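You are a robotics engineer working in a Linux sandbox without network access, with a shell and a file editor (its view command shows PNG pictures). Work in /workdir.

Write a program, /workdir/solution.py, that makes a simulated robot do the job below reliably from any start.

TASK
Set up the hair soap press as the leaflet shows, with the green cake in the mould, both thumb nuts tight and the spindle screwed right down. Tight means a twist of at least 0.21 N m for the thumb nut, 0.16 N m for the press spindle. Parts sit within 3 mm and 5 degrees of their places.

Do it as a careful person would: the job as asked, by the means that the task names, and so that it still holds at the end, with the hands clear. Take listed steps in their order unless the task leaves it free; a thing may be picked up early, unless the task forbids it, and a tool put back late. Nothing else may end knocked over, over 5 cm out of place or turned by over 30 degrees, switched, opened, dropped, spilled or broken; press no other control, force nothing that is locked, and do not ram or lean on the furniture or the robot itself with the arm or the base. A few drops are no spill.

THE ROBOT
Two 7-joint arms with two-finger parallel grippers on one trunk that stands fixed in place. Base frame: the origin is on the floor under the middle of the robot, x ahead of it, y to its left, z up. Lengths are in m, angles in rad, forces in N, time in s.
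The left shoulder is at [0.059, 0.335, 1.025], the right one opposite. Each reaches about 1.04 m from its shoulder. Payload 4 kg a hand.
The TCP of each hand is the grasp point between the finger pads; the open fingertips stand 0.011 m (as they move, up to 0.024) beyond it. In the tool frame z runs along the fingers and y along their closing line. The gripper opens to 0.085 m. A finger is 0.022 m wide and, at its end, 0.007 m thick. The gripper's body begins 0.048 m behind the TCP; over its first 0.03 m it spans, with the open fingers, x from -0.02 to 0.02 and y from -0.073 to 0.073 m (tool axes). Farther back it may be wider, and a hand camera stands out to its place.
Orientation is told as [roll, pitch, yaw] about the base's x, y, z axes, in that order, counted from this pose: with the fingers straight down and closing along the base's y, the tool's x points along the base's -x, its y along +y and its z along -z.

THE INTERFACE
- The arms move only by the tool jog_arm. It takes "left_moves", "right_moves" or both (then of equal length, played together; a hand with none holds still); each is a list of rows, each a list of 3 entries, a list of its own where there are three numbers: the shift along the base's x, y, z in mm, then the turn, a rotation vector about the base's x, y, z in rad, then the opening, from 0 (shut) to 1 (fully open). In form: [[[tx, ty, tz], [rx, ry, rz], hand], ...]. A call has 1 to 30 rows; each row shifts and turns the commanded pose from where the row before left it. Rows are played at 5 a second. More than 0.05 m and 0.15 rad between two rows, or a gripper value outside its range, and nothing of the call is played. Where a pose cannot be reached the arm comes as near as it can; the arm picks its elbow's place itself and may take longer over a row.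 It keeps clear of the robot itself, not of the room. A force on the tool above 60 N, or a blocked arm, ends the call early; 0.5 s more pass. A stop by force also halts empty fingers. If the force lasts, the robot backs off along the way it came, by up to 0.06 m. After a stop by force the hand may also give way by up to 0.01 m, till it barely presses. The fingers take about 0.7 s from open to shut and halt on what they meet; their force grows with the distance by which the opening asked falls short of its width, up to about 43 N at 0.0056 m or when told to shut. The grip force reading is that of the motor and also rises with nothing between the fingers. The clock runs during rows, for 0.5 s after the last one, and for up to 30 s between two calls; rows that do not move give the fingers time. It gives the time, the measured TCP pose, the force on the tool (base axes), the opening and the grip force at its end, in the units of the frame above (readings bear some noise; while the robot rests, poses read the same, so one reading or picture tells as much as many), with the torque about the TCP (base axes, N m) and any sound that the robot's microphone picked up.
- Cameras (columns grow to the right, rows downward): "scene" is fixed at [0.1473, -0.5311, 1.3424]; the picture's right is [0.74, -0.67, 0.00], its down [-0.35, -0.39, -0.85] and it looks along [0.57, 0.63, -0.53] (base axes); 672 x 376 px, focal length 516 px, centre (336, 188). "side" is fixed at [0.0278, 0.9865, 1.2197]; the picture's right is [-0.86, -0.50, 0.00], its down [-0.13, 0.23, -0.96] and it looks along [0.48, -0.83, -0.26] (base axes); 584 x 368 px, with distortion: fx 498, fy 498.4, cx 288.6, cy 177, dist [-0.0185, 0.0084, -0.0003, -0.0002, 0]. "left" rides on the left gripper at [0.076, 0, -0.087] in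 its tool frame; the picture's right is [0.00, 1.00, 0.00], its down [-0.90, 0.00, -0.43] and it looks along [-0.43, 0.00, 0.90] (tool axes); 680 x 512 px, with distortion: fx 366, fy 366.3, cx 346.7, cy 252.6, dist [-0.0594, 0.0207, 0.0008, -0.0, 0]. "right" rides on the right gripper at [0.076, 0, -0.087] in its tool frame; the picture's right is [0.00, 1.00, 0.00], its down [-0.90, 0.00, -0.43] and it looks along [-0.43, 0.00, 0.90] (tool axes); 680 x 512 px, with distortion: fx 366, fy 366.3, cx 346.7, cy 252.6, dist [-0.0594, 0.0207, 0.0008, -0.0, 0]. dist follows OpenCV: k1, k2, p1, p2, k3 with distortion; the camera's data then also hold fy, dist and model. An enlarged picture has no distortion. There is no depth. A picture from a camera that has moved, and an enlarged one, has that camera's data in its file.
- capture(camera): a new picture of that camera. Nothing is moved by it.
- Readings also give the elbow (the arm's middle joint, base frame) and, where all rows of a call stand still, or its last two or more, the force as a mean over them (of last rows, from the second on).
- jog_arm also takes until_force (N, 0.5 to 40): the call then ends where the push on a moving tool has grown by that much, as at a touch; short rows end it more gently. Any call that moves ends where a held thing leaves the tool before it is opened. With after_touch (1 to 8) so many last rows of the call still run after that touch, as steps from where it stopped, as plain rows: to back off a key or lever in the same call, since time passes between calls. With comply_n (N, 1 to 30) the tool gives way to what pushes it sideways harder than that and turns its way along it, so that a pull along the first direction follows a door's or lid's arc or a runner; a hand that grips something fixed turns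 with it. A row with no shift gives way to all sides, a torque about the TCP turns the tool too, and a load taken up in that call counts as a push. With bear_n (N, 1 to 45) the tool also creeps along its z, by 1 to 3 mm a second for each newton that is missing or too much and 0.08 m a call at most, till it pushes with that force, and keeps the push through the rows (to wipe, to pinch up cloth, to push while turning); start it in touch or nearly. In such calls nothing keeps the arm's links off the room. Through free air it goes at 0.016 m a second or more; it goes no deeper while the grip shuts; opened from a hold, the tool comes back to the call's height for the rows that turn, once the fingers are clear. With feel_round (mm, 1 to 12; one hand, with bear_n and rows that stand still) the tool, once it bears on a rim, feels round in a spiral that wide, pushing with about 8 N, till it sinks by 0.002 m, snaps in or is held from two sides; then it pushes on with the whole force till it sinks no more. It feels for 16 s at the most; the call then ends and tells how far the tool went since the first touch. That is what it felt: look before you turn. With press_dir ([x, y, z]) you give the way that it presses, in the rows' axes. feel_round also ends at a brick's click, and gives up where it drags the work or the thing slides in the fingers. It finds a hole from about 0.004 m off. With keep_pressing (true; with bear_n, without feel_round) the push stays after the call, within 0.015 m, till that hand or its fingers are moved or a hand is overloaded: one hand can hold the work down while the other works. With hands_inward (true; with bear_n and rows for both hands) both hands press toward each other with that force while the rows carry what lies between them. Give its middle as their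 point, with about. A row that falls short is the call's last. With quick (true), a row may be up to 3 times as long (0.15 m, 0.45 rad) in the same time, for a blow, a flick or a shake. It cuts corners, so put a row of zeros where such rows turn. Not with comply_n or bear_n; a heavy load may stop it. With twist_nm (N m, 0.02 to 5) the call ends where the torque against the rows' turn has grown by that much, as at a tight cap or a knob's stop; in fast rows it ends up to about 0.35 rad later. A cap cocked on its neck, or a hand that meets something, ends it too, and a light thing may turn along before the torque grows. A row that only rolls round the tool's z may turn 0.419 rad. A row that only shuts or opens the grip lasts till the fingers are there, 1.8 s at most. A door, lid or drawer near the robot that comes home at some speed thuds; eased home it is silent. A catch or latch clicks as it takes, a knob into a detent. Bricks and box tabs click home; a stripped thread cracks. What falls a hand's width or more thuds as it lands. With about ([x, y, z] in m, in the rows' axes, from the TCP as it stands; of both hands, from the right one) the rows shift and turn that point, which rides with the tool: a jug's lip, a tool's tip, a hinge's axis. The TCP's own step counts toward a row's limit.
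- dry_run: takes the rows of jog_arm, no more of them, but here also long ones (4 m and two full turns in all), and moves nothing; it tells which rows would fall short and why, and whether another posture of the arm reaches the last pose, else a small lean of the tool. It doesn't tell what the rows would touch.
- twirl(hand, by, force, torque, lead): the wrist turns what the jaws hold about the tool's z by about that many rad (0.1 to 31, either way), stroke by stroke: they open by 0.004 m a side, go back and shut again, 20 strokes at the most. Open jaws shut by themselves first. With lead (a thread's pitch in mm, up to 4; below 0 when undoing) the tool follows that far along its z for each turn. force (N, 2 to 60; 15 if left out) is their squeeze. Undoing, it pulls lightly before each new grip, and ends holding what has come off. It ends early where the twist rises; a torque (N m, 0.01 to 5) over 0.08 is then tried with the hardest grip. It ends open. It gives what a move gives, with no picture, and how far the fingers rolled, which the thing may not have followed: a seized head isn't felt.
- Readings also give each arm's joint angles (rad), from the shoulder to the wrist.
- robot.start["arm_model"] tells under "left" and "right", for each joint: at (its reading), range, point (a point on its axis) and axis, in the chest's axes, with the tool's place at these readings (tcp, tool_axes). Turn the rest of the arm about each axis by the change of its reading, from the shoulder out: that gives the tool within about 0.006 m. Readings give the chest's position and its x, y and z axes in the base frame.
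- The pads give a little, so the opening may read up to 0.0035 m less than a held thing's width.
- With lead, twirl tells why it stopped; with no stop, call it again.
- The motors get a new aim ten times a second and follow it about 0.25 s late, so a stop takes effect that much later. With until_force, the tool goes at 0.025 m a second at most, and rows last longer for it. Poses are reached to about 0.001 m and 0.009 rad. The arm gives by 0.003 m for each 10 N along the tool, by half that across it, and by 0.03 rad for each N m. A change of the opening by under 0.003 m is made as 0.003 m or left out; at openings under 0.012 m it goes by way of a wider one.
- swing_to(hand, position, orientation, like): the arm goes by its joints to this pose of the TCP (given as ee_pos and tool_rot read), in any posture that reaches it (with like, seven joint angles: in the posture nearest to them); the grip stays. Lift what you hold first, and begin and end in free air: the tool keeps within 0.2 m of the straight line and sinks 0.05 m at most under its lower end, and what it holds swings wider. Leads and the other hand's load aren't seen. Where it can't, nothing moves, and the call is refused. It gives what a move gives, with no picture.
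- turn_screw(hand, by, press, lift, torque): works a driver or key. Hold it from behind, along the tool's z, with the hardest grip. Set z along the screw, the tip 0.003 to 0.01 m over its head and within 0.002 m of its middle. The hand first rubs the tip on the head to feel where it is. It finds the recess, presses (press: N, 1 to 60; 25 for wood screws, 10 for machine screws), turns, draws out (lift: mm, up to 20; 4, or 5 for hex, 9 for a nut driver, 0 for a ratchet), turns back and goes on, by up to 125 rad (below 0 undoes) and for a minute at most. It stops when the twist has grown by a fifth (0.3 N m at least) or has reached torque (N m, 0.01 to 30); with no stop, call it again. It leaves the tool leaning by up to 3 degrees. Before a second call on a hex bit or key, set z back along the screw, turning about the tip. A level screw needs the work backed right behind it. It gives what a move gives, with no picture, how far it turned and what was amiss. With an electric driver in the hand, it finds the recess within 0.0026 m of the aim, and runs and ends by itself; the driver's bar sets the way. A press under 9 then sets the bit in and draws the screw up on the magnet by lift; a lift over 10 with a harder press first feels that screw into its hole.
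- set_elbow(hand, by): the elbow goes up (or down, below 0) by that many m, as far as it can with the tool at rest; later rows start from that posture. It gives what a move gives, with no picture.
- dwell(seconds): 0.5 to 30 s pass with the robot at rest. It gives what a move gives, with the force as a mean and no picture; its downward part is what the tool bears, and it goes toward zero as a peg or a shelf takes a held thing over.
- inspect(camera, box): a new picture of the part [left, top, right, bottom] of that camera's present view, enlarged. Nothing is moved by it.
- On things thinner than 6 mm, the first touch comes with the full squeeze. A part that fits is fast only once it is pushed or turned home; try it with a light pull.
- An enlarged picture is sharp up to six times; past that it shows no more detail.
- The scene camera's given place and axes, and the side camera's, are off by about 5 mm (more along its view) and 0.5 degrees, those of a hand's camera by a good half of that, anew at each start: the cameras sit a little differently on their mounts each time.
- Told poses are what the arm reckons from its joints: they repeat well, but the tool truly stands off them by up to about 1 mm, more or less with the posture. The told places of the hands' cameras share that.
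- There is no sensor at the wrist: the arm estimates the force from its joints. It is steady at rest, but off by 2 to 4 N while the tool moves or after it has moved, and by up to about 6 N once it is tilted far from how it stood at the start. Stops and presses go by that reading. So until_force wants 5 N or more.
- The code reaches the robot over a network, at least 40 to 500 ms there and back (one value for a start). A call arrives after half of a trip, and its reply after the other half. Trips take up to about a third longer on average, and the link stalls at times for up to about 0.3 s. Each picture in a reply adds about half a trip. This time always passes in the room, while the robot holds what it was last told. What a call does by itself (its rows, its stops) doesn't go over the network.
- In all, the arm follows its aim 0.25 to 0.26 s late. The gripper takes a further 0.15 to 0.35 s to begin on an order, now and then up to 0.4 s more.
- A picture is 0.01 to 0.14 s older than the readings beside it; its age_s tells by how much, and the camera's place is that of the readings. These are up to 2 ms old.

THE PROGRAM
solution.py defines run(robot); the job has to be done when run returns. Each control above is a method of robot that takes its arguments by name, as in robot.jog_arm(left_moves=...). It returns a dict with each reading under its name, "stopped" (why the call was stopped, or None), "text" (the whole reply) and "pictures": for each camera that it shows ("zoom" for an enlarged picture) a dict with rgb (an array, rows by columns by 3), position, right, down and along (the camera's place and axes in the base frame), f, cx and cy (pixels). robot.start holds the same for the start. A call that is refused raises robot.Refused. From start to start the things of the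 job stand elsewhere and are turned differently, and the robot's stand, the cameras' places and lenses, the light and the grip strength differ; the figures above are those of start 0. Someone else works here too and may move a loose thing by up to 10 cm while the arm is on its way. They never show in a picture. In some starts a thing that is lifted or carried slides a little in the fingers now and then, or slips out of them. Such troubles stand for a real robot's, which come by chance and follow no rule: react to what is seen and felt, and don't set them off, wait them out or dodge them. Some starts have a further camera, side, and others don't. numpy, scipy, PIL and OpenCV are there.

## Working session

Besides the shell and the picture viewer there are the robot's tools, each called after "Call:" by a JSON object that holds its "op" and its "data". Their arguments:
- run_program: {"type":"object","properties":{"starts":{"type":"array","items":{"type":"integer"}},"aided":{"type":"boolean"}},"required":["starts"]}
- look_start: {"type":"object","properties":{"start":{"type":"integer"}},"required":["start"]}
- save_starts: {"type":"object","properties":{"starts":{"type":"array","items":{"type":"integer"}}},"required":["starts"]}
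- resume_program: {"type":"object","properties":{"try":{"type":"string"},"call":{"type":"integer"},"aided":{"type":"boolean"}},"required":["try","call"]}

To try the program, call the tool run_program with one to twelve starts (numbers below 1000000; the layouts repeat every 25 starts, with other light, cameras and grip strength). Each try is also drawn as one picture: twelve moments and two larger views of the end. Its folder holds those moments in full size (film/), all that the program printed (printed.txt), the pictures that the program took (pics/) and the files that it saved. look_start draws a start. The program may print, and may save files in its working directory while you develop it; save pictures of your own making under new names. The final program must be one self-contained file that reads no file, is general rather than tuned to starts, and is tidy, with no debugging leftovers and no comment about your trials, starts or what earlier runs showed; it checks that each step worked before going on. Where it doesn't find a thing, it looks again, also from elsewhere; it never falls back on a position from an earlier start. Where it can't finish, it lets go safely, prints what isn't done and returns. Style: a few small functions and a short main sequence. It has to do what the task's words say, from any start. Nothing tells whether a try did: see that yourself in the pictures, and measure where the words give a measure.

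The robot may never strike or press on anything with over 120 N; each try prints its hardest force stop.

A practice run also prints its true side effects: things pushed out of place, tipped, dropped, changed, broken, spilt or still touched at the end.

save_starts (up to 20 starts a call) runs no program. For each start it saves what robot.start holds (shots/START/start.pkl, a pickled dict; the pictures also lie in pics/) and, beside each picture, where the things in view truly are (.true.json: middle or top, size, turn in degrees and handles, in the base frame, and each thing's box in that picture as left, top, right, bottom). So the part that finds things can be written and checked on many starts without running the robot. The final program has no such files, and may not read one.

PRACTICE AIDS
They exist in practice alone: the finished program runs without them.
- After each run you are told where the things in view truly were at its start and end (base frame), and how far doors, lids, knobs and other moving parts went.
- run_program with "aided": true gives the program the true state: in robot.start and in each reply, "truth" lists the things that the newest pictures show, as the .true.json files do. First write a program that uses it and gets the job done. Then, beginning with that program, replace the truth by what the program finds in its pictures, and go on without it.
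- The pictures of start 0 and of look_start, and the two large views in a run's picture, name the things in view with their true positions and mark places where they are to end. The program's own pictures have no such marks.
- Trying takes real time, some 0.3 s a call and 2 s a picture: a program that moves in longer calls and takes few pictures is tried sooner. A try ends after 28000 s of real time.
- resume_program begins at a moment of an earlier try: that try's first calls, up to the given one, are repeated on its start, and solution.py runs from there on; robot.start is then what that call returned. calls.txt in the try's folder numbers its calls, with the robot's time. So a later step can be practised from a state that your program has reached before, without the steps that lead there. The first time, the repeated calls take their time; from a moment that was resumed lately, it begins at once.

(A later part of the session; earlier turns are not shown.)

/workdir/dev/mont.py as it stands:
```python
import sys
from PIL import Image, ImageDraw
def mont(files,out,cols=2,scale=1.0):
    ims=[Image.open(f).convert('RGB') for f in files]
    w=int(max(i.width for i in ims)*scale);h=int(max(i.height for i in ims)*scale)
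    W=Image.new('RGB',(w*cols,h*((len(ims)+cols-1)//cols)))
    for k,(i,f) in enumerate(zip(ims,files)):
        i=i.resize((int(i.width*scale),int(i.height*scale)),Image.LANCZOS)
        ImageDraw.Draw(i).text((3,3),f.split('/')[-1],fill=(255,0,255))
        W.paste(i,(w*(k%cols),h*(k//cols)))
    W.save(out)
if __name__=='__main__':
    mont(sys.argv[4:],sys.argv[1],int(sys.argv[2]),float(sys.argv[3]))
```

```bash
cd /workdir; cat src/f_bench.py src/g_job.py
```

```text
# ---------------------------------------------------------------- the bench

LOOSE = (BRIDGE, DIE, PISTON, CAKE, RING, NUT, NUT, STAND, SPINDLE, BAR, CARTON)
LOOKOUTS = (((0.45, 0.2, 45), (0.60, 0.17, 25.5)), ((0.48, 0.33, 38), (0.57, 0.14, 30)))


def block_out(views, thing):
    for view in views:
        view.screens = []
        view.block_out(*(thing.points + 2.5 * MM * corner for corner in grid(*[(-1, 1)] * 3)))


class Bench:
    """The robot's arms, and what is known of the furniture, the loose things and the press with its seated parts."""

    def __init__(self, robot):
        self.arms, self.troubles = [Arm(robot, side) for side in ("left", "right")], (Trouble, robot.Refused)
        self.furniture, self.loose, self.press, self.surveys = [], [], [], 0
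        self.dropped = set()  # the shapes that may have fallen, and so may lie any way up
        self.gauge = None  # the arm whose camera measured the press last
        self.way, self.failures = None, Counter()  # the (arm, grip) in use, and how often each has failed

    @property
    def ceiling(self):
        """A height that clears all that stands on the board."""
        return max((thing.points[:, 2].max() for thing in self.loose + self.press), default=0.9) + 0.018

    def obstacles(self, part):
        return [thing for thing in self.furniture + self.loose + self.press if thing is not part]

    def neighbours(self, part):
        return nearby([thing for thing in self.loose if thing is not part], part, 0.05)

    def lying(self, shape):
        return [thing for thing in self.loose if thing.shape is shape]

    def nearer(self, thing):
        return self.arms[int(thing.middle[1] < 0)]

    def park(self, arm):
        pose = Pose((0.52, arm.sign * 0.5, 1.03), hand_axes(arm.sign * 20 * DEG, 0))
        if norm(arm.tool.p - pose.p) > 0.02:
            arm.swing(pose, self.ceiling)

    def lookout(self, arm, x, y, lean):
        R = hand_axes(0, lean * DEG)
        return Pose((x, arm.sign * y, 1.13) - R @ CAMERA.p, R)

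    def overview(self, arm, x, y, lean):
        arm.swing(self.lookout(arm, x, y, lean), self.ceiling)
        view = arm.view((10, 8, 670, 504))
        view.block_out_hand(arm.tool, arm.width)
        view.block_out(grid((0.3, TABLE_EDGE + 0.005), (-0.8, 0.8), [TABLE_TOP]))
        return view

    def search_fallen(self, views, shape, guesses, spread):
        """The fit (score, pose) near one of the guesses (middle, turns) that explains most edges and has a footing."""
        def merit(fit):
            gap = min(thing.gaps(fit[1] @ shape.points).min() for thing in self.furniture + self.press)
            seen = sum(view.sample(view.free, view.outline(shape, fit[1])[1]).sum() for view in views)
            return (fit[0] - 0.2) * seen / (1 + min((gap / 0.006) ** 2, 1))

        score, pose = max((search(views, shape, middle, spread, turns) for middle, turns in guesses), key=merit)
        return 1.2 * score, pose

    def find(self, views, shape):
        """The best fit (score, pose) of the shape on the board or beside it."""
        step = 5 * MM if shape.mark is None else 3 * MM
        places = grid(np.arange(TABLE_EDGE + 0.01, 0.88, step), np.arange(-0.48, 0.48, step), [TABLE_TOP + 0.0045])
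        places[:, 1] += self.furniture[0].pose.p[1]
        if shape is not BASE and shape not in self.dropped:
            places = places[self.press[0].gaps(places + UP * 0.008) > 0]
        for thing in self.loose + self.press:
            if thing.shape in (BASE, STAND) and thing.shape is not shape:
                places[thing.gaps(places + UP * 0.008) < 0] += UP * thing.shape.block[2]
        likely = likely_places(views, shape, places, shape.turns[::3] if shape.mark is None else ())
        if shape in self.dropped:
            guesses = [(place + UP * 0.02, shape.turns) for place in likely]
            guesses += [(shape.resting(place, turns[0]) @ shape.middle, turns) for turns in shape.falls
                        for place in likely_places(views, shape, places, turns[::2])]
            return self.search_fallen(views, shape, guesses, (0.008, 0.008, 0.012))
        rise, depth = (0.024, 0.008) if shape is SPINDLE else (shape.middle[2], 0.004)
        return best(search(views, shape, place + UP * rise, (0.012, 0.012, depth), shape.turns) for place in likely)

    def survey(self):
        """Looks over the bench with both hands, each time from elsewhere, and finds all things anew."""
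        views = [self.overview(arm, *lookout) for lookout in LOOKOUTS[self.surveys % 2] for arm in self.arms]
        self.surveys, self.loose = self.surveys + 1, []
        keep("survey", views)  # dev
        if not self.furniture:
            board = locate(views, BOARD, np.array([0.78, 0, 0.75]), BOARD.turns, (0.06, 0.25, 0), 8 * MM)[1]
            board.p[2] = TABLE_TOP
            self.furniture = [Thing(BOARD, board), Thing(TABLE, Pose((0.94, 0, TABLE_TOP - TABLE.height))),
                              Thing(LEAFLET, board @ Pose((0.065, 0, 0), turn(y=15 * DEG)) @ Pose((0.06, 0, 0)))]
        for view in views:
            view.block_out(self.furniture[2].pose @ grid([-0.06], (-0.22, 0.22), (-0.02, 0.29)))
        score, pose = best([self.find(views, BASE)] + [settle(views, BASE, base.pose) for base in self.press[:1]])
        log("survey", Thing(BASE, pose), score)  # dev
        self.press, self.gauge = self.press or [Thing(BASE, pose)], None
        self.move_press(pose @ Pose(R=turn(z=np.pi * (pose.R[:, 0] @ self.press[0].pose.R[:, 0] < 0))))
        missing = list(LOOSE)
        for part in self.press[1:]:
            missing.remove(part.shape)
            block_out(views, part)
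        for shape in sorted(missing, key=lambda shape: shape in self.dropped):
            score, pose = self.find(views, shape)
            log("survey", Thing(shape, pose), score)  # dev
            if score > 0.7 * shape.sure:
                self.loose.append(Thing(shape, pose))
                if shape is not STAND:
                    block_out(views, self.loose[-1])

    def close_views(self, arm, point, radius):
        """Pictures of the point from two sides, which change with each survey."""
        self.park(self.arms[arm is self.arms[0]])
        lean, views = np.interp(norm((point - arm.shoulder)[:2]), (0.5, 0.8, 1.0), (0, 28, 50)), []
        for aside, more in ((12, 24), (-8, 0)) if self.surveys % 2 else ((-20, 24), (15, 5)):
            heading = arm.bearing(point) + arm.sign * aside * DEG
            tool = aimed(point, max(0.25, 2.6 * radius), heading, (lean + more) * DEG)
            arm.travel(arm.raised(tool, self.ceiling), self.ceiling)
            views.append(arm.look(point, radius))
        return views

    def grounded(self, shape, pose):
        """The pose raised by as much as the shape seems sunk into the board or the table."""
        points = np.vstack([pose @ shape.points, pose.p])
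        return pose + UP * max(0.0, *(-top.gaps(points).min() for top in self.furniture[:2]))

    def measure(self, arm, part):
        """Looks closely at a loose part, and corrects its pose and those of its neighbours."""
        views = self.close_views(arm, part.middle, part.shape.radius / 2 + 0.06)
        keep("measure", views)  # dev
        for thing in [part] + self.neighbours(part):
            shape, spread = thing.shape, (0.02, 0.02, 0.012)
            if shape in self.dropped:
                guesses = product([thing.middle], (shape.turns, *shape.falls))
                score, pose = self.search_fallen(views, shape, guesses, spread)
            else:
                score, pose = search(views, shape, thing.middle, spread, [thing.pose.R, *shape.turns])
            log("measure" if thing is part else "  neighbour", Thing(thing.shape, pose), score)  # dev
            if score > shape.sure:
                thing.pose = self.grounded(shape, pose)
            elif thing is part:
                show(views[1], part)  # dev
                raise Trouble(f"the {part.shape.name} is not where it was")

    def move_press(self, pose):
        shift = pose @ self.press[0].pose.inv
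        for part in self.press:
            part.pose = shift @ part.pose

    def measure_press(self, arm, *expected):
        """Looks closely at the press, which may also bear the expected parts, and corrects its pose."""
        base = self.press[0]
        views = self.close_views(arm, base.pose @ (0, 0, 0.05), 0.105)
        keep("press", views)  # dev
        for view in views:
            view.screens = self.press[1:] + list(expected)
        score, pose = locate(views, BASE, base.middle, [base.pose.R], (0.012, 0.012, 0), 2 * MM)
        log("base", Thing(BASE, pose), score, base)  # dev
        if score < 0.25:
            show(views[1], base)  # dev
            raise Trouble("the press is not where it was")
        self.move_press(pose)
        self.gauge = arm
        return views


# ---------------------------------------------------------------- the job

# A part is centred at x (mm) of the one it goes on. Heights of its underside, in mm over the base's: where it first
# enters, where the hand lets go, where it then rests, and where it ends. A thread has a pitch (mm) and a twist (N m).
Step = namedtuple("Step", "shape on x enters let_go rests ends pitch twist", defaults=(0, 0))
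STEPS = (Step(DIE, BASE, 0, 14, 9, 9, 9),
         Step(RING, DIE, 0, 27, 17, 17, 17),
         Step(CAKE, RING, 0, 61, 55, 27, 27),
         Step(PISTON, RING, 0, 61, 49, 49, 49),
         Step(BRIDGE, BASE, 0, 108, 85, 85, 85),
         Step(NUT, BASE, POST, 108, 106.5, 106.5, 99, 1.25, 0.21),
         Step(NUT, BASE, -POST, 108, 106.5, 106.5, 99, 1.25, 0.21),
         Step(SPINDLE, BRIDGE, 0, 99, 91.5, 91, 81, 1.75, 0.16))
SPARE_TURNS = 5  # fingers that slip on a tight nut still draw it a little tighter
SLIPPING = 2.0  # a twist (N m) that is not reached, for the fingers slip first
FIRM = 20 * DEG  # a stroke that the twist stops within this angle has met a part that no longer turns


def support(bench, step):
    return next(part for part in bench.press if part.shape is step.on)


def seat(bench, step, height):
    """The step's part as it would sit on the press at that height."""
    base = bench.press[0].pose
    x, y, _ = (base if step.shape is CAKE else support(bench, step).pose) @ (step.x * MM, 0, 0)
    return Thing(step.shape, Pose((x, y, base.p[2] + height * MM), turn(z=base.yaw)))


def sight_part(bench, arm, part):
    """Sees that the part still lies before the fingers, corrects its pose, and gives the correction."""
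    view = arm.look(part.middle, part.shape.radius + 0.01)
    view.screens = bench.neighbours(part) + bench.press
    score, pose = best(slide(view, Thing(part.shape, Pose(part.pose.p, R))) for R in spins(part.shape, part.pose.R))
    log("again %.2f" % tinted([view], part.shape, pose)[0], Thing(part.shape, pose), score, part)  # dev
    show(view, Thing(part.shape, pose))  # dev
    keep("again", [view])  # dev
    if score * (0.4 + 0.6 * tinted([view], part.shape, pose)[0]) < part.shape.sure - 0.1:
        raise Trouble(f"the {part.shape.name} has been moved")
    shift = (pose @ part.shape.middle - part.middle) * (score > 0.45 and part.shape is not SPINDLE)
    part.pose += shift
    return shift


def pick(bench, part, step):
    """Takes the part up with the arm that does it best."""
    seated, nearer = seat(bench, step, step.let_go), bench.nearer(part)
    bench.measure(nearer, part)
    arm, grip, take, aside = plan_carry(bench, bench.arms, part, seated)
    if arm is not nearer:
        bench.measure(arm, part)
        arm, grip, take, aside = plan_carry(bench, [arm], part, seated)
    if arm is not bench.gauge:
        bench.measure_press(arm)
    arm.opening, bench.way = grip.width + PLAY, (arm, grip)
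    arm.travel(take + -STANDOFF * take.axis, bench.ceiling)
    take = take + sight_part(bench, arm, part)
    arm.move(take, step=0.004, until_force=7)
    arm.close(grip, part)
    note("width", arm.width, "tool error", (arm.tool.p - take.p) / MM, "grip", DEV["last"][arm.side + "_grasp_force"])  # dev
    arm.load, arm.taken_at = Thing(part.shape, take.inv @ part.pose + (arm.tool.inv @ take.p) * (1, 0, 1)), arm.aim
    bench.loose.remove(part)
    arm.move(arm.aim + UP * 0.03, step=0.008)
    return arm, grip, aside


def let_go(arm):
    """Opens the fingers a little, and draws them back."""
    arm.grip(max(arm.opening, arm.width + PLAY))
    arm.load, arm.aim = None, arm.tool
    arm.move(arm.aim + -STANDOFF * arm.aim.axis, step=0.008)


def set_down(bench, arm, put):
    """Lowers the load onto the bench at that tool pose, and lets go."""
    with suppress(*bench.troubles):
        arm.travel(put + UP * 0.015, bench.ceiling)
    arm.lower(put.p[2] - 2 * MM, 6)
    note("DOWN", bool(DEV["last"].get("stopped")), (arm.tool.p - put.p) / MM, arm.force)  # dev
    let_go(arm)


def sight_load(arm):
    """Corrects the pose of the load, which may have slid or swung between the pads."""
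    shape, held = arm.load.shape, arm.tool @ arm.load.pose
    view = arm.look(held @ shape.middle, shape.radius + 0.012, at_load=True)
    keep("load", [view])  # dev
    score, pose = settle([view], shape, held, 2 * MM)
    swings = [turn(*angle * DEG * arm.tool.R[:, 1]) @ R for angle in range(-30, 31, 6) for R in spins(shape, held.R)]
    score, pose = best([(score + 0.05, pose), locate([view], shape, held @ shape.middle, swings, (0.01,) * 3, 2 * MM)])
    load_log("load", arm, score, Thing(shape, arm.tool.inv @ pose))  # dev
    show(view, Thing(shape, pose))  # dev
    if score < 0.8 * shape.sure:
        raise Trouble(f"the {shape.name} is not well in the hand")
    arm.load.pose = arm.tool.inv @ pose


def sight_seat(bench, arm, step):
    """Corrects the pose of the press by what the camera shows past the load."""
    part = support(bench, step)
    view = arm.look(seat(bench, step, step.enters).pose.p, step.shape.radius + 0.008)
    view.screens = bench.press[1:]
    score, pose = slide(view, part)
    log("near", Thing(part.shape, pose), score, part)  # dev
    show(view, Thing(part.shape, pose))  # dev
    keep("near", [view])  # dev
    if score < 0.45:
        raise Trouble("the press has been moved")
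    bench.move_press(pose @ part.pose.inv @ bench.press[0].pose)


def line_up(bench, arm, grip, step):
    """Holds the load upright beside its place, looks at both, and gives the tool pose that seats it."""
    def put():
        cost, tool = easiest(bench, arm, seat(bench, step, step.let_go + 3), arm.load.pose.inv, grip.width)
        note("put cost %.2f" % cost, arm.unfold(tool)[3:] / DEG)  # dev
        if cost == np.inf:
            raise Trouble(f"the place of the {step.shape.name} is out of reach")
        return tool + UP * -3 * MM

    for _ in range(3):
        tool = put()
        ahead = (tool.R[:, 0] * np.sign(tool.R[2, 0] + 0.02) + tool.axis) * (1, 1, 0)
        beside = tool + -ahead / norm(ahead) * (2 * step.shape.breadth + 0.01)
        arm.travel(arm.raised(beside, bench.ceiling), bench.ceiling)
        sight_load(arm)
        if (arm.tool @ arm.load.pose).tilt < DEG:
            break
    if step.shape is not SPINDLE:  # its knob hides the hole
        sight_seat(bench, arm, step)
    return put()


def insert(bench, arm, grip, step):
    """Brings the load over its place, lowers it till it sits, and lets go."""
    for _ in range(3):
        put = line_up(bench, arm, grip, step)
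        above = put + UP * (step.enters - step.let_go + 6) * MM
        arm.travel(above, bench.ceiling)
        arm.lower(put.p[2] - MM, 6)
        note("PUT", bool(DEV["last"].get("stopped")), (arm.tool.p - put.p) / MM, arm.force)  # dev
        if arm.tool.p[2] - put.p[2] > 3 * MM:
            arm.feel_down()
            note("FELT", (arm.tool.p - put.p) / MM, arm.force)  # dev
        if arm.tool.p[2] - put.p[2] < 3 * MM:
            return let_go(arm)
        arm.move(arm.aim + UP * (above.p[2] - arm.aim.p[2]), step=0.004)
    raise Trouble(f"the {step.shape.name} does not go in")


def carry(bench, step):
    """Takes the nearest part of the step's kind to its place (True), or sets it down so that it can be taken there."""
    if not bench.lying(step.shape):
        raise Trouble(f"the {step.shape.name} was not found")
    place = seat(bench, step, step.rests).middle
    part = min(bench.lying(step.shape), key=lambda part: norm(part.middle - place))
    arm, grip, aside = pick(bench, part, step)
    if aside:
        return set_down(bench, arm, aside)
    insert(bench, arm, grip, step)
    return True


def find_on_press(bench, step):
    """The step's part as it lies at its place on the press, well or badly."""
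    views = bench.measure_press(bench.gauge or bench.nearer(bench.press[0]), seat(bench, step, step.rests))
    wanted = seat(bench, step, (step.rests + step.ends) / 2)
    upright = spins(step.shape, wanted.pose.R)[::2]
    score, pose = locate(views, step.shape, wanted.middle, upright, (0.004, 0.004, 0.006), 2 * MM)
    if score < 0.55:
        turns = [tilt @ R for tilt in LEANING for R in upright]
        askew = locate(views, step.shape, wanted.middle + UP * 0.02, turns, (0.012, 0.012, 0.02), 4 * MM)
        score, pose = best([(score, pose), askew])
    log("ON PRESS", Thing(step.shape, pose), score, bench.press[0])  # dev
    show(views[1], Thing(step.shape, pose))  # dev
    if score < step.shape.sure or pose.p[2] < seat(bench, step, step.ends - 12).pose.p[2]:
        raise Trouble(f"the {step.shape.name} is not on the press")
    return Thing(step.shape, pose)


def free_hands(bench):
    """Sets what a hand still holds back where it was taken, and opens the fingers."""
    for arm in bench.arms:
        if arm.opening < WIDEST:
            arm.grip(arm.opening)
            if arm.load:
                bench.dropped.add(arm.load.shape)
            with suppress(*bench.troubles):
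                if arm.load and arm.width > 0.015:
                    set_down(bench, arm, arm.taken_at)
                else:
                    let_go(arm)


def attempt(bench, action, *arguments):
    """The action's result; after trouble None, with the hands free again."""
    try:
        return action(bench, *arguments)
    except bench.troubles as trouble:
        print(f"Trouble: {trouble}.")
        bench.failures[bench.way] += 1
        bench.way = None
        free_hands(bench)


def mount(bench, step):
    """Gets the step's part into its place, and counts it to the press."""
    for repeats in range(10):
        placed = attempt(bench, carry, step)
        part, wanted = attempt(bench, find_on_press, step), seat(bench, step, step.rests)
        if part:
            off = part.middle - wanted.middle
            unthreaded = step.shape is NUT and off[2] < -5 * MM
            if norm(off[:2]) < 4 * MM and off[2] < 2.2 * MM and part.pose.tilt < 5 * DEG and not unthreaded:
                return bench.press.append(Thing(step.shape, wanted.pose + off * (1, 1, 0)))
        if placed or repeats > 1:
            bench.dropped.add(step.shape)
        if not (placed and part):
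            attempt(bench, Bench.survey)
        if part and (placed or not bench.lying(step.shape)):
            bench.loose.append(part)
    raise Trouble(f"the {step.shape.name} is not in its place")


def stroke(arm, part, grip, headings, pitch, home, twist):
    """Turns the part clockwise over the headings, following it down to its home, till that twist; gives the angle."""
    def tool(heading):
        height = max(part.pose.p[2] - (headings[0] - heading) / (2 * np.pi) * pitch * MM, home.p[2])
        return Pose((*home.p[:2], height), turn(z=heading)) @ grip.pose

    def heading():
        return headings[0] + wrap((arm.aim @ grip.pose.inv).yaw - headings[0] + 1.5) - 1.5

    def arc(end):
        return [tool(k) for k in np.linspace(heading(), end, int(abs(end - heading()) / (7.5 * DEG)) + 2)[1:]]

    arm.follow(arc(headings[0]))
    arm.close(grip, part)
    arm.play(arc(headings[1]), twist_nm=twist)
    note("  stroke %.0f stop %d at %.2f z %.1f" % ((headings[0] - heading()) / DEG, bool(DEV["last"].get("stopped")), twist, (part.pose.p[2] - home.p[2]) / MM), arm.force)  # dev
    part.pose = Pose((tool(heading()) @ grip.pose.inv).p)
    arm.grip(grip.width + PLAY)
    return headings[0] - heading()


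def screw_down(bench, step):
    """Turns the last part till it goes no further, and tells whether it then holds the twist and is down."""
    part = bench.press[-1]
    arm, grip, headings = plan_strokes(bench, part, seat(bench, step, step.ends).pose)
    bench.way = arm, grip
    bench.measure_press(arm)
    home = seat(bench, step, step.ends).pose
    start = Pose((*home.p[:2], part.pose.p[2]), turn(z=headings[0])) @ grip.pose
    arm.opening = grip.width + PLAY
    arm.travel(start + -STANDOFF * start.axis, bench.ceiling)
    arm.move(start, step=0.004, until_force=7)
    turns, stops = (part.pose.p[2] - home.p[2]) / (step.pitch * MM) + SPARE_TURNS, 0
    while turns > 0 and stops < 3:
        turned = stroke(arm, part, grip, headings, step.pitch, home, step.twist + 0.2)
        turns, stops = turns - turned / (2 * np.pi), stops + 1 if turned < FIRM else 0
    short = headings[0], headings[0] - 50 * DEG
    held = sum(stroke(arm, part, grip, short, step.pitch, home, step.twist) < FIRM for _ in range(4))
    for _ in range(2):  # a hand that the twist stops springs back with the part, so the last strokes slip instead
        stroke(arm, part, grip, short, step.pitch, home, SLIPPING)
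    let_go(arm)
    return held >= 2 and find_on_press(bench, step).middle[2] - seat(bench, step, step.ends).middle[2] < 4.5 * MM


def tighten(bench, step):
    for _ in range(5):
        tight = attempt(bench, screw_down, step)
        if tight:
            return
        if tight is None:
            attempt(bench, Bench.survey)
    raise Trouble(f"the {step.shape.name} is not tight")


def prepare(bench):
    for arm in bench.arms:
        arm.swing(bench.lookout(arm, *LOOKOUTS[0][0]), bench.ceiling)
        arm.calibrate()
    bench.survey()


def run(robot):
    robot = Spy(robot)  # dev
    bench, to_do = Bench(robot), list(STEPS)
    DEV["bench"] = bench  # dev
    try:
        prepare(bench)
        for step in STEPS:
            checkpoint(bench, robot)  # dev
            mount(bench, step)
            if step.pitch:
                checkpoint(bench, robot, "t")  # dev
                tighten(bench, step)
            to_do.remove(step)
    except bench.troubles as trouble:
        print(f"Stopped: {trouble}. Not done: {', '.join(step.shape.name for step in to_do)}.")
    for arm in bench.arms:
        attempt(bench, Bench.park, arm)
    checkpoint(bench, robot)  # dev
```

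View /workdir/runs/054_start47/film.png

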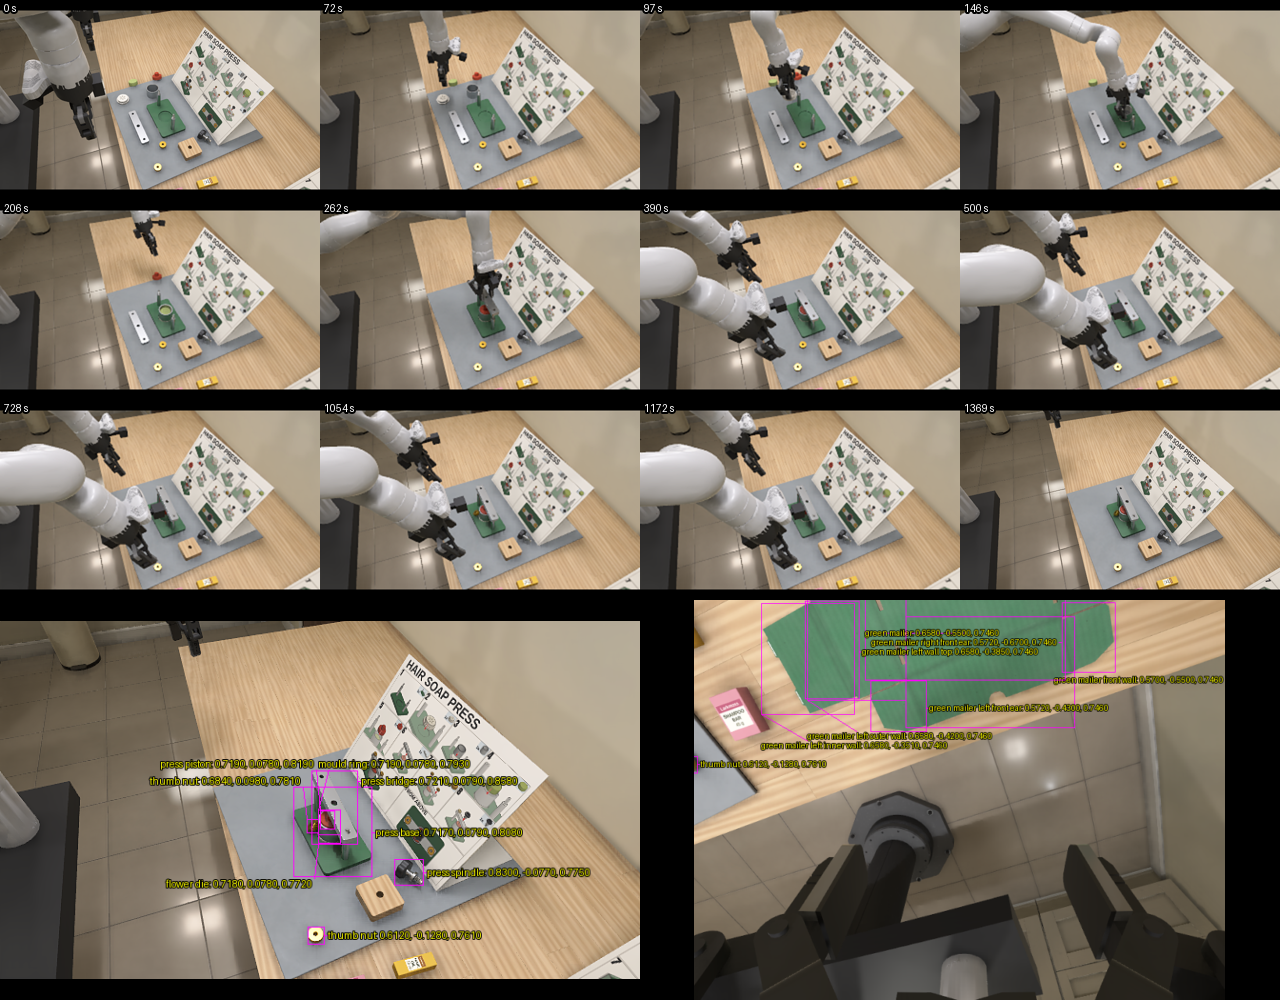

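```bash
cd /workdir; cat src/d_arm.py src/e_plan.py
```

```text
# ---------------------------------------------------------------- the arms

WIDEST, HAND_LENGTH, WRIST_REACH = 0.085, 0.3095, (0.3, 0.727)
CAMERA = Pose((0.076, 0, -0.087), turn(y=-25.5 * DEG) @ turn(z=90 * DEG))
TOOL_AT_ZERO = np.diag([-1.0, 1.0, -1.0])
EASY_POSTURE = [-0.3, 0.6, -0.6, 1.5, 0.4, 1.2, 0.0]


def skin(low, high, step):
    points = grid(*(np.linspace(a, b, int((b - a) / step) + 2) for a, b in zip(low, high)))
    return points[((points == low) | (points == high)).any(1)]


@lru_cache(None)
def hand_points(opening):
    """Points on the outside of the hand, in the tool frame."""
    inner, tip = opening / 2 / MM, fingertip(opening) / MM
    half = np.vstack([skin((-11, inner, tip - 32), (11, inner + 7.5, tip), 4),
                      skin((-14, inner, -50), (14, inner + 22, tip - 32), 8),
                      skin((-20, 0, -90), (20, 73, -48), 8), skin((-55, 0, -125), (38, 38, -85), 10),
                      skin((38, 0, -125), (100, 17, -78), 10), skin((-45, 0, -175), (85, 45, -125), 20),
                      skin((-50, 0, -330), (50, 50, -175), 30)])
    return np.vstack([half, half * (1, -1, 1)]) * MM


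def aimed(point, distance, heading, lean):
    """The tool pose whose camera looks at the point from that distance."""
    R = hand_axes(heading, lean)
    return Pose(point - R @ (CAMERA @ (UP * distance)), R)


class Arm:
    """One arm with its tool pose as read and as commanded (aim), its camera and its load (posed in the tool frame)."""

    def __init__(self, robot, side):
        self.robot, self.side = robot, side
        self.sign = 1 if side == "left" else -1
        chest = Pose(robot.start["chest position"], np.transpose(robot.start["chest axes"]))
        self.shoulder = chest @ robot.start["arm_model"][side]["point"][1]
        self.camera, self.opening, self.load, self.taken_at = CAMERA, WIDEST, None, None
        self.read(robot.start)
        self.aim = self.tool

    def read(self, reply):
        """Takes in the readings, and tells whether the call was stopped."""
        position, angles, self.width, self.force, self.torque = (
            np.array(reply[f"{self.side}_{name}"]) for name in ("ee_pos", "tool_rot", "grip_width", "force", "torque"))
        self.tool = Pose(position, Rotation.from_euler("xyz", angles).as_matrix() @ TOOL_AT_ZERO)
        return bool(reply.get("stopped"))

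    def bearing(self, point):
        return np.arctan2(*(point - self.shoulder)[1::-1])

    def spare_reach(self, tool):
        distance = norm(tool.p - HAND_LENGTH * tool.axis - self.shoulder)
        return min(distance - WRIST_REACH[0], WRIST_REACH[1] - distance)

    def unfold(self, tool):
        """Position, swing from straight down and twist from the outward bearing: in these terms paths are straight."""
        swing = np.cross(-UP, tool.axis) / np.sinc(np.arccos(np.clip(-tool.axis[2], -0.99, 1)) / np.pi)
        return np.r_[tool.p, swing[:2], wrap(Pose(R=turn(*-swing) @ tool.R).yaw - self.bearing(tool.p))]

    def between(self, start, end, step):
        a, b = self.unfold(start), self.unfold(end)
        turning = norm((b - a)[3:5]) + abs(b - a)[5] + 2 * norm((b - a)[:2])
        return [Pose(k[:3], turn(*k[3:5]) @ hand_axes(k[5] + self.bearing(k[:3]), 0))
                for k in np.linspace(a, b, int(max(norm((b - a)[:3]) / step, turning / 0.135)) + 2)[1:]]

    def play(self, poses, **stops):
        """Goes through the poses, and tells whether something stopped the hand."""
        rows = [[((b.p - a.p) / MM).tolist(), rotation_between(a.R, b.R).tolist(), self.opening / WIDEST]
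                for a, b in zip([self.aim] + poses, poses)]
        stopped = any(self.read(self.robot.jog_arm(**{f"{self.side}_moves": rows[first:first + 30]}, **stops))
                      for first in range(0, len(rows), 30))
        self.aim = self.tool if stopped else poses[-1]
        return stopped

    def follow(self, poses, **stops):
        """Goes through the poses in free air, and sees that it arrives."""
        watch(self, poses)  # dev
        if self.play(poses + poses[-1:], **stops):
            raise Trouble(f"the {self.side} arm was stopped on its way")
        shift, twist = self.tool.p - self.aim.p, rotation_between(self.aim.R, self.tool.R)
        trust = np.clip(norm(shift) / 0.003, 0.3, 1)
        self.aim = Pose(self.aim.p + trust * shift, turn(*trust * twist) @ self.aim.R)
        if norm(shift) > 0.012 or norm(twist) > 5 * DEG:
            raise Trouble(f"the {self.side} arm fell short")

    def move(self, *goals, step=0.035, **stops):
        self.follow([pose for a, b in zip((self.aim,) + goals, goals) for pose in self.between(a, b, step)], **stops)

    def lower(self, height, force):
        """Lowers the tool slowly to that height, and tells whether it met something."""
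        return self.play(self.between(self.aim, self.aim + UP * (height - self.aim.p[2]), 0.002), until_force=force)

    def feel_down(self):
        """Bears down lightly, and feels round till the load sinks into its place."""
        self.play([self.aim] * 2, bear_n=8, feel_round=4, press_dir=[0, 0, -1])
        self.aim = self.tool

    def grip(self, opening):
        self.opening = float(min(opening, WIDEST))
        self.play([self.aim] * 2)

    def close(self, grip, part):
        self.grip(0)
        if abs(self.width - grip.width) > 0.004:
            raise Trouble(f"the fingers did not close on the {part.shape.name}")

    def raised(self, tool, ceiling):
        """The pose lifted till the hand and its load are above the ceiling."""
        points = np.vstack([hand_points(0.04), self.load.points]) if self.load else hand_points(0.04)
        return tool + UP * max(0.0, ceiling - (tool @ points)[:, 2].min())

    def travel(self, goal, ceiling):
        """Goes up above the ceiling, across, and carefully down to the goal."""
        top, end = self.raised(self.aim, ceiling), self.raised(goal, ceiling)
        self.move(top, *(self.raised(pose, ceiling) for pose in self.between(top, end, 0.03)))
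        if end.p[2] > goal.p[2] + MM:
            self.move(goal, step=0.005, until_force=8)

    def swing(self, goal, ceiling):
        """Goes to a pose high over the bench, ending in an easy posture."""
        self.opening = WIDEST
        with suppress(Trouble):
            self.move(self.raised(self.aim, ceiling + 0.06))
        angles = Rotation.from_matrix(goal.R @ TOOL_AT_ZERO).as_euler("xyz")
        try:
            self.read(self.robot.swing_to(hand=self.side, position=goal.p.tolist(), orientation=angles.tolist(),
                                          like=EASY_POSTURE))
            self.aim = self.tool
        except self.robot.Refused:
            self.travel(goal, ceiling)

    def view(self, box):
        picture = self.robot.inspect(camera=self.side, box=[int(k) for k in box])["pictures"]["zoom"]
        return View(picture, self.tool @ self.camera)

    def look(self, point, radius, at_load=False):
        """An enlarged picture of what lies within the radius of the point."""
        x, y, z = (self.tool @ self.camera).inv @ point
        centre = np.clip((345, 253) + 360 * np.array([x, y]) / z, (60, 45), (620, 467))
        half = max(45, 366 * radius / z) * np.array([4 / 3, 1])
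        view = self.view([*np.maximum(centre - half, 0), *np.minimum(centre + half, (680, 512))])
        view.block_out_hand(self.tool, self.width)
        if self.load and not at_load:
            view.block_out(self.tool @ self.load.pose @ (1.05 * self.load.shape.points))
        return view

    def calibrate(self):
        """Finds how the camera sits on the hand, from how it shows the open fingers."""
        views = [self.view(box) for box in ((110, 300, 290, 440), (410, 300, 590, 440))]
        camera, middle = views[0].camera, self.tool @ PADS.middle
        score, seen = best(locate(views, PADS, middle + camera.axis * depth, [self.tool.R], (6 * MM,) * 3, 1.5 * MM)
                           for depth in (-7 * MM, 0, 7 * MM))
        note("calibrated", self.side, score)  # dev
        if score > 0.6:
            self.camera = seen.inv @ camera


# ---------------------------------------------------------------- choosing a grip

PLAY, STANDOFF = 0.012, 0.035


class Grip:
    """A way to hold a part, such that a point on the pads (across, back from the tip) is at (x, z) of the part."""

    def __init__(self, width, lean, pad, at, roll=0, dislike=0.0):
        self.width, self.dislike = width * MM, dislike + lean / 50 + abs(roll) / 360
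        R = hand_axes(0, lean * DEG)
        self.pose = Pose(np.array([at[0], 0, at[1]]) * MM - R @ (pad[0] * MM, 0, fingertip(self.width) - pad[1] * MM),
                         R @ turn(z=roll * DEG))


def flank_grips(width, lowest, x=0, margin=11):
    """Grips on an upright flank at x, with the fingers' lower corner at the height `lowest`."""
    return [Grip(width, lean, (-11, 0), (x + margin * (lean / 45 - 1), lowest), dislike=abs(x) / 12)
            for lean in (0, 12, 24, 36, 48)]


def righting_grips(width, lowest, width_below, highest):
    """Grips from the side and from below, with the fingers' corner at the height `lowest` or `highest`."""
    return [grip for roll in (0, 180) for lean in (48, 60, 75, 90) for grip in (
        Grip(width, lean, (-11, 0), (lean / 9 - 5, lowest), roll),
        Grip(width_below, 180 - lean, (11, 0), (lean / 9 - 5, highest), roll))]


RIGHTING_GRIPS = {DIE: righting_grips(49, 8.3, 59, 12), RING: righting_grips(58, 15, 58, 29),
                  CAKE: righting_grips(45, 4, 45, 18), PISTON: righting_grips(22, 18, 49, 20),
                  NUT: righting_grips(28, 2.5, 28, 11.5), SPINDLE: righting_grips(42, 38, 42, 51), BRIDGE: []}
GRIPS = {
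    DIE: flank_grips(49, 8.3, margin=4),
    RING: flank_grips(58, 22),
    CAKE: flank_grips(45, 8),
    PISTON: flank_grips(22, 18),
    BRIDGE: [grip for x in (0, -18, 18, -36, 36) for grip in flank_grips(32, 2.5, x)],
    NUT: flank_grips(28, 2.5),
    SPINDLE: flank_grips(42, 38)  # a lying one is taken by the knob's flank, by the collar or by the knob's faces
    + [Grip(42, lean, (0, depth), (0, 46), roll, 8 / depth - 0.6)
       for depth, lean, roll in product((12, 7, 3), range(30, 91, 10), (0, 180))]
    + [Grip(22, lean, (0, 5), (0, 23), roll, 1.7) for lean, roll in product((75, 90), (0, 180))]
    + [Grip(16, 90, (0, 3), (-14, 46), roll, 2.2) for roll in (90, -90)],
}


def awkwardness(arm, tool, width, things, ceiling):
    """How hard it is to bring the hand to this pose and away again; infinite where it cannot be done."""
    spare = min(arm.spare_reach(tool), arm.spare_reach(arm.raised(tool, ceiling)))
    twist = abs(arm.unfold(tool)[5])
    if spare < 0 or twist > 150 * DEG:
        return np.inf
    shut, wide = tool @ hand_points(width), tool @ hand_points(width + PLAY)
    if any(thing.gaps(shut).min() < 0.3 * MM for thing in things):
        return np.inf
    swept = np.vstack([wide + UP * 0.004 - tool.axis * back for back in (0, STANDOFF / 2, STANDOFF)])
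    room = min(thing.gaps(swept).min() for thing in things)
    return 3 * max(0, 1 - room / 0.006) + max(0, 1 - spare / 0.03) + (twist / 2.2) ** 2 if room > MM else np.inf


def easiest(bench, arm, part, hold, width, lifted=None):
    """The (awkwardness, tool pose) of the best way round to hold the part so (tool pose in the part's frame)."""
    things, ceiling = nearby(bench.obstacles(lifted or part), part), bench.ceiling + part.shape.height / 2
    tools = [part.pose @ Pose(R=spin) @ hold for spin in yaws(2 if part.shape is BRIDGE else 36, 2 * np.pi)]
    return min(((awkwardness(arm, tool, width, things, ceiling), tool) for tool in tools), key=lambda way: way[0])


def rests(bench, part):
    """The part as it could be set down on the freest spots of the board: upright, about to fall so, or lying."""
    spots = []
    for y in (0.03, -0.21):
        places = bench.furniture[0].pose @ grid(np.arange(-0.21, -0.1, 0.02), np.arange(y, y + 0.19, 0.02), [0.009])
        room = np.min([thing.gaps(places) for thing in bench.loose + bench.press if thing is not part], axis=0)
        spots += [places[room.argmax()]] * int(room.max() > part.shape.radius + 0.015)
    tilts = np.array([90] if part.shape is SPINDLE else [0, 30, 55, 90]) * DEG
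    return [Thing(part.shape, part.shape.resting(spot, R))
            for tilt in tilts[tilts < part.pose.tilt + 28 * DEG] for R in tipped(tilt, 4) for spot in spots]


def ways_to(bench, arms, part, grips, goals):
    """For each goal that the part can be taken to: the best (arm, grip, tool pose there, tool pose at the goal)."""
    takes = [(*easiest(bench, arm, part, grip.pose, grip.width), arm, grip) for arm, grip in product(arms, grips)]
    for goal in goals:
        ways = [(np.inf,)]
        for taking, take, arm, grip in takes:
            if taking < np.inf:
                putting, put = easiest(bench, arm, goal, grip.pose, grip.width, lifted=part)
                ways.append((taking + putting + grip.dislike + 0.6 * bench.failures[arm, grip], arm, grip, take, put))
        cost, *way = min(ways, key=lambda way: way[0])
        if cost < np.inf:
            note(f"plan {part.shape.name} cost {cost:.2f} {way[0].side} grip {grips.index(way[1])} lean {(np.pi-way[1].pose.tilt)/DEG:.0f} tilt {part.pose.tilt/DEG:.0f} -> {goal.pose.tilt/DEG:.0f}", way[0].unfold(way[2])[3:] / DEG, way[0].unfold(way[3])[3:] / DEG, goal.pose.p)  # dev
            yield way


def plan_carry(bench, arms, part, seated):
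    """The arm, the grip and the tool pose for taking the part and, if it must be set down first, the pose for that."""
    for arm, grip, take, _ in ways_to(bench, arms, part, GRIPS[part.shape], [seated]):
        return arm, grip, take, None
    for way in ways_to(bench, arms, part, GRIPS[part.shape] + RIGHTING_GRIPS[part.shape], rests(bench, part)):
        return way
    raise Trouble(f"no grip reaches both the {part.shape.name} and its place")


def plan_strokes(bench, part, home):
    """The arm, the grip and the widest run of headings (from, to) for turning the part down to its home."""
    things, ways = nearby(bench.obstacles(part), part), []
    for arm, grip in product(bench.arms, GRIPS[part.shape][:5]):
        headings = arm.bearing(home.p) + np.arange(-70, 71, 10) * DEG
        tools = [Pose(home.p, turn(z=heading)) @ grip.pose for heading in headings]
        easy = [awkwardness(arm, tool, grip.width, things, bench.ceiling) < 2 for tool in tools]
        dislike = 2 * grip.dislike + 0.6 * bench.failures[arm, grip]
        ways += [(headings[b] - headings[a] - dislike, arm, grip, (headings[b], headings[a]))
                 for a, b in combinations(range(len(easy)), 2) if b - a >= 5 and all(easy[a:b + 1])]
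    if not ways:
        raise Trouble(f"there is no room to turn the {part.shape.name}")
    note("strokes", best(ways)[1].side, "lean %.0f" % (180 - best(ways)[2].pose.tilt / DEG), np.array(best(ways)[3]) / DEG)  # dev
    return best(ways)[1:]
```

```bash
cd /workdir; sed -n '180,200p' runs/054_start47/calls.txt | cut -c1-250; python3 dev/mont.py /tmp/m.jpg 3 0.6 runs/054_start47/v0{46,52,56,59,63,69,72}*.jpg runs/054_start47/v094* runs/054_start47/v138*
```

```text
180 396.6 s inspect
181 399.4 s jog_arm
182 399.4 s inspect
183 411.4 s jog_arm
184 411.4 s inspect
185 414.4 s jog_arm
186 414.5 s inspect
187 417.8 s jog_arm
188 422.4 s jog_arm
189 422.4 s inspect
190 425.2 s jog_arm
191 426.7 s jog_arm
192 428.3 s jog_arm
193 430.7 s jog_arm
194 431.7 s jog_arm
195 433.2 s jog_arm
196 435.0 s jog_arm
197 437.7 s jog_arm
198 437.8 s inspect
199 440.8 s jog_arm
200 440.8 s inspect
```

View /tmp/m.jpg

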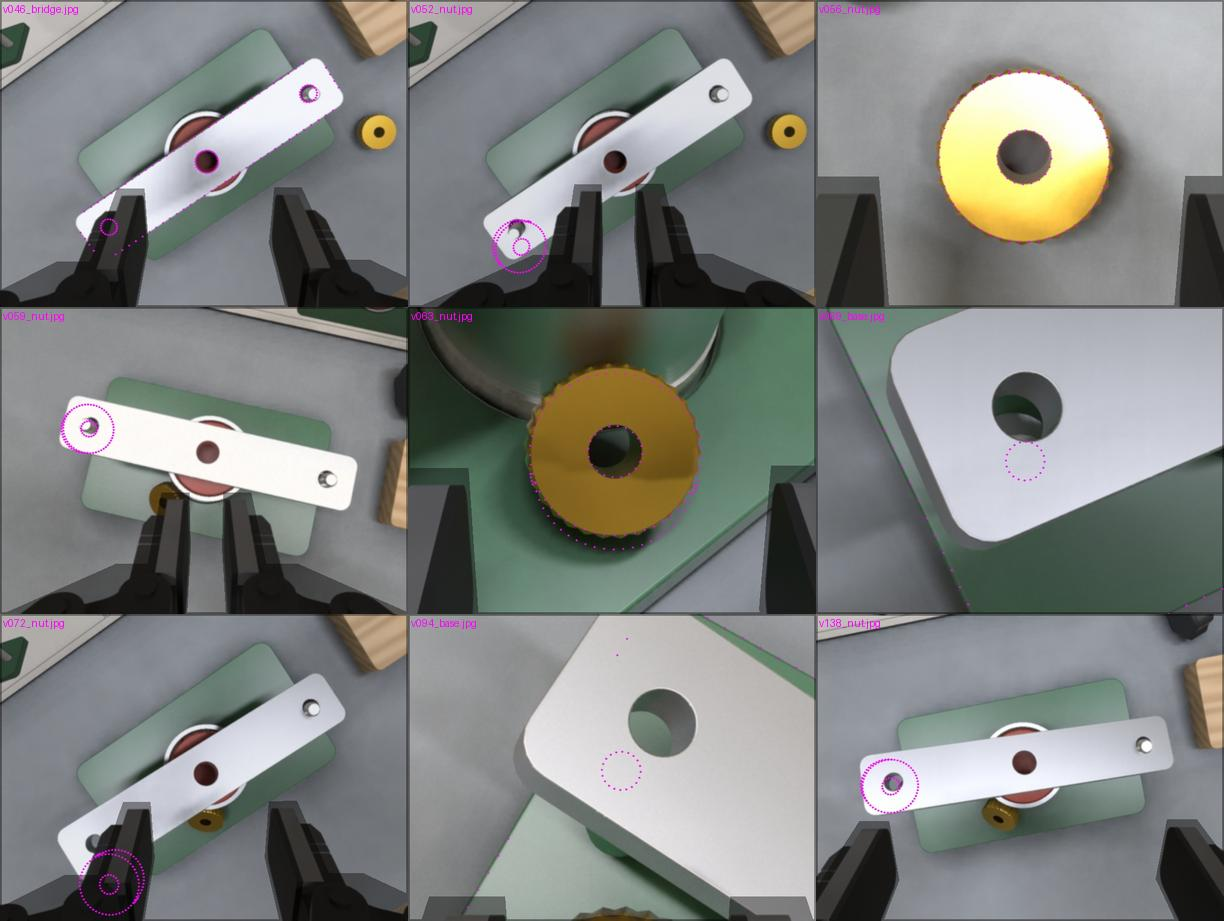

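```bash
cd /workdir; for s in 38 39 40 41 42 43 44 45 46 48 49; do echo "#### $s"; grep -E "Trouble|\[stop|heard|EXTRA|Stopped|FELT|DOWN" runs/054_start$s/log.txt | cut -c1-140; done
```

```text
#### 38
EXTRA
#### 39
FELT [-0.59 -3.91  4.88] [3.3 8.1 6.6]
EXTRA
#### 40
   [stop 71] stopped in row 5 (left hand): the held thing left the tool; the commanded pose is now the measured one
Trouble: the left arm was stopped on its way.
Trouble: the mould ring is not on the press.
Trouble: the thumb nut has been moved.
Trouble: the thumb nut is not on the press.
EXTRA
#### 41
Trouble: the thumb nut has been moved.
Trouble: the thumb nut is not on the press.
EXTRA
Trouble: the right arm was stopped on its way.
Trouble: the press spindle is not on the press.
#### 42
   [stop 91] stopped in row 10 (right hand): the held thing left the tool; the commanded pose is now the measured one
Trouble: the right arm was stopped on its way.
Trouble: the soap cake is not on the press.
EXTRA
#### 43
   [stop 167] stopped in row 5 (left hand): the held thing left the tool; the commanded pose is now the measured one
Trouble: the left arm was stopped on its way.
Trouble: the thumb nut is not on the press.
Trouble: the thumb nut has been moved.
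Trouble: the thumb nut is not on the press.
Trouble: the thumb nut has been moved.
Trouble: the thumb nut is not on the press.
DOWN False [ 0.8   0.41 -0.59] [-0.2 -1.5  3.4]
Trouble: the thumb nut is not on the press.
DOWN True [1.02 1.   0.79] [0.1 2.1 4.3]
Trouble: the thumb nut is not on the press.
EXTRA
#### 44
Trouble: the mould ring has been moved.
Trouble: the mould ring is not on the press.
EXTRA
#### 45
   [stop 80] stopped in row 5 (left hand): the held thing left the tool; the commanded pose is now the measured one
Trouble: the left arm was stopped on its way.
Trouble: the soap cake is not on the press.
EXTRA
   [stop 280] stopped in row 5 (left hand): the held thing left the tool; the commanded pose is now the measured one
Trouble: the left arm was stopped on its way.
Trouble: the press spindle is not on the press.
#### 46
EXTRA
#### 48
   [stop 43] stopped in row 2 (left hand): it sank and bears again, or is held from two sides; the commanded pose is now the measured one
FELT [-2.    1.02  0.68] [-0.6 -1.   1.2]
EXTRA
#### 49
EXTRA
   [stop 254] stopped in row 2 (right hand): it sank and bears again, or is held from two sides; the commanded pose is now the measured one
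FELT [-4.   -0.27  1.23] [0.9 0.2 1.4]
```

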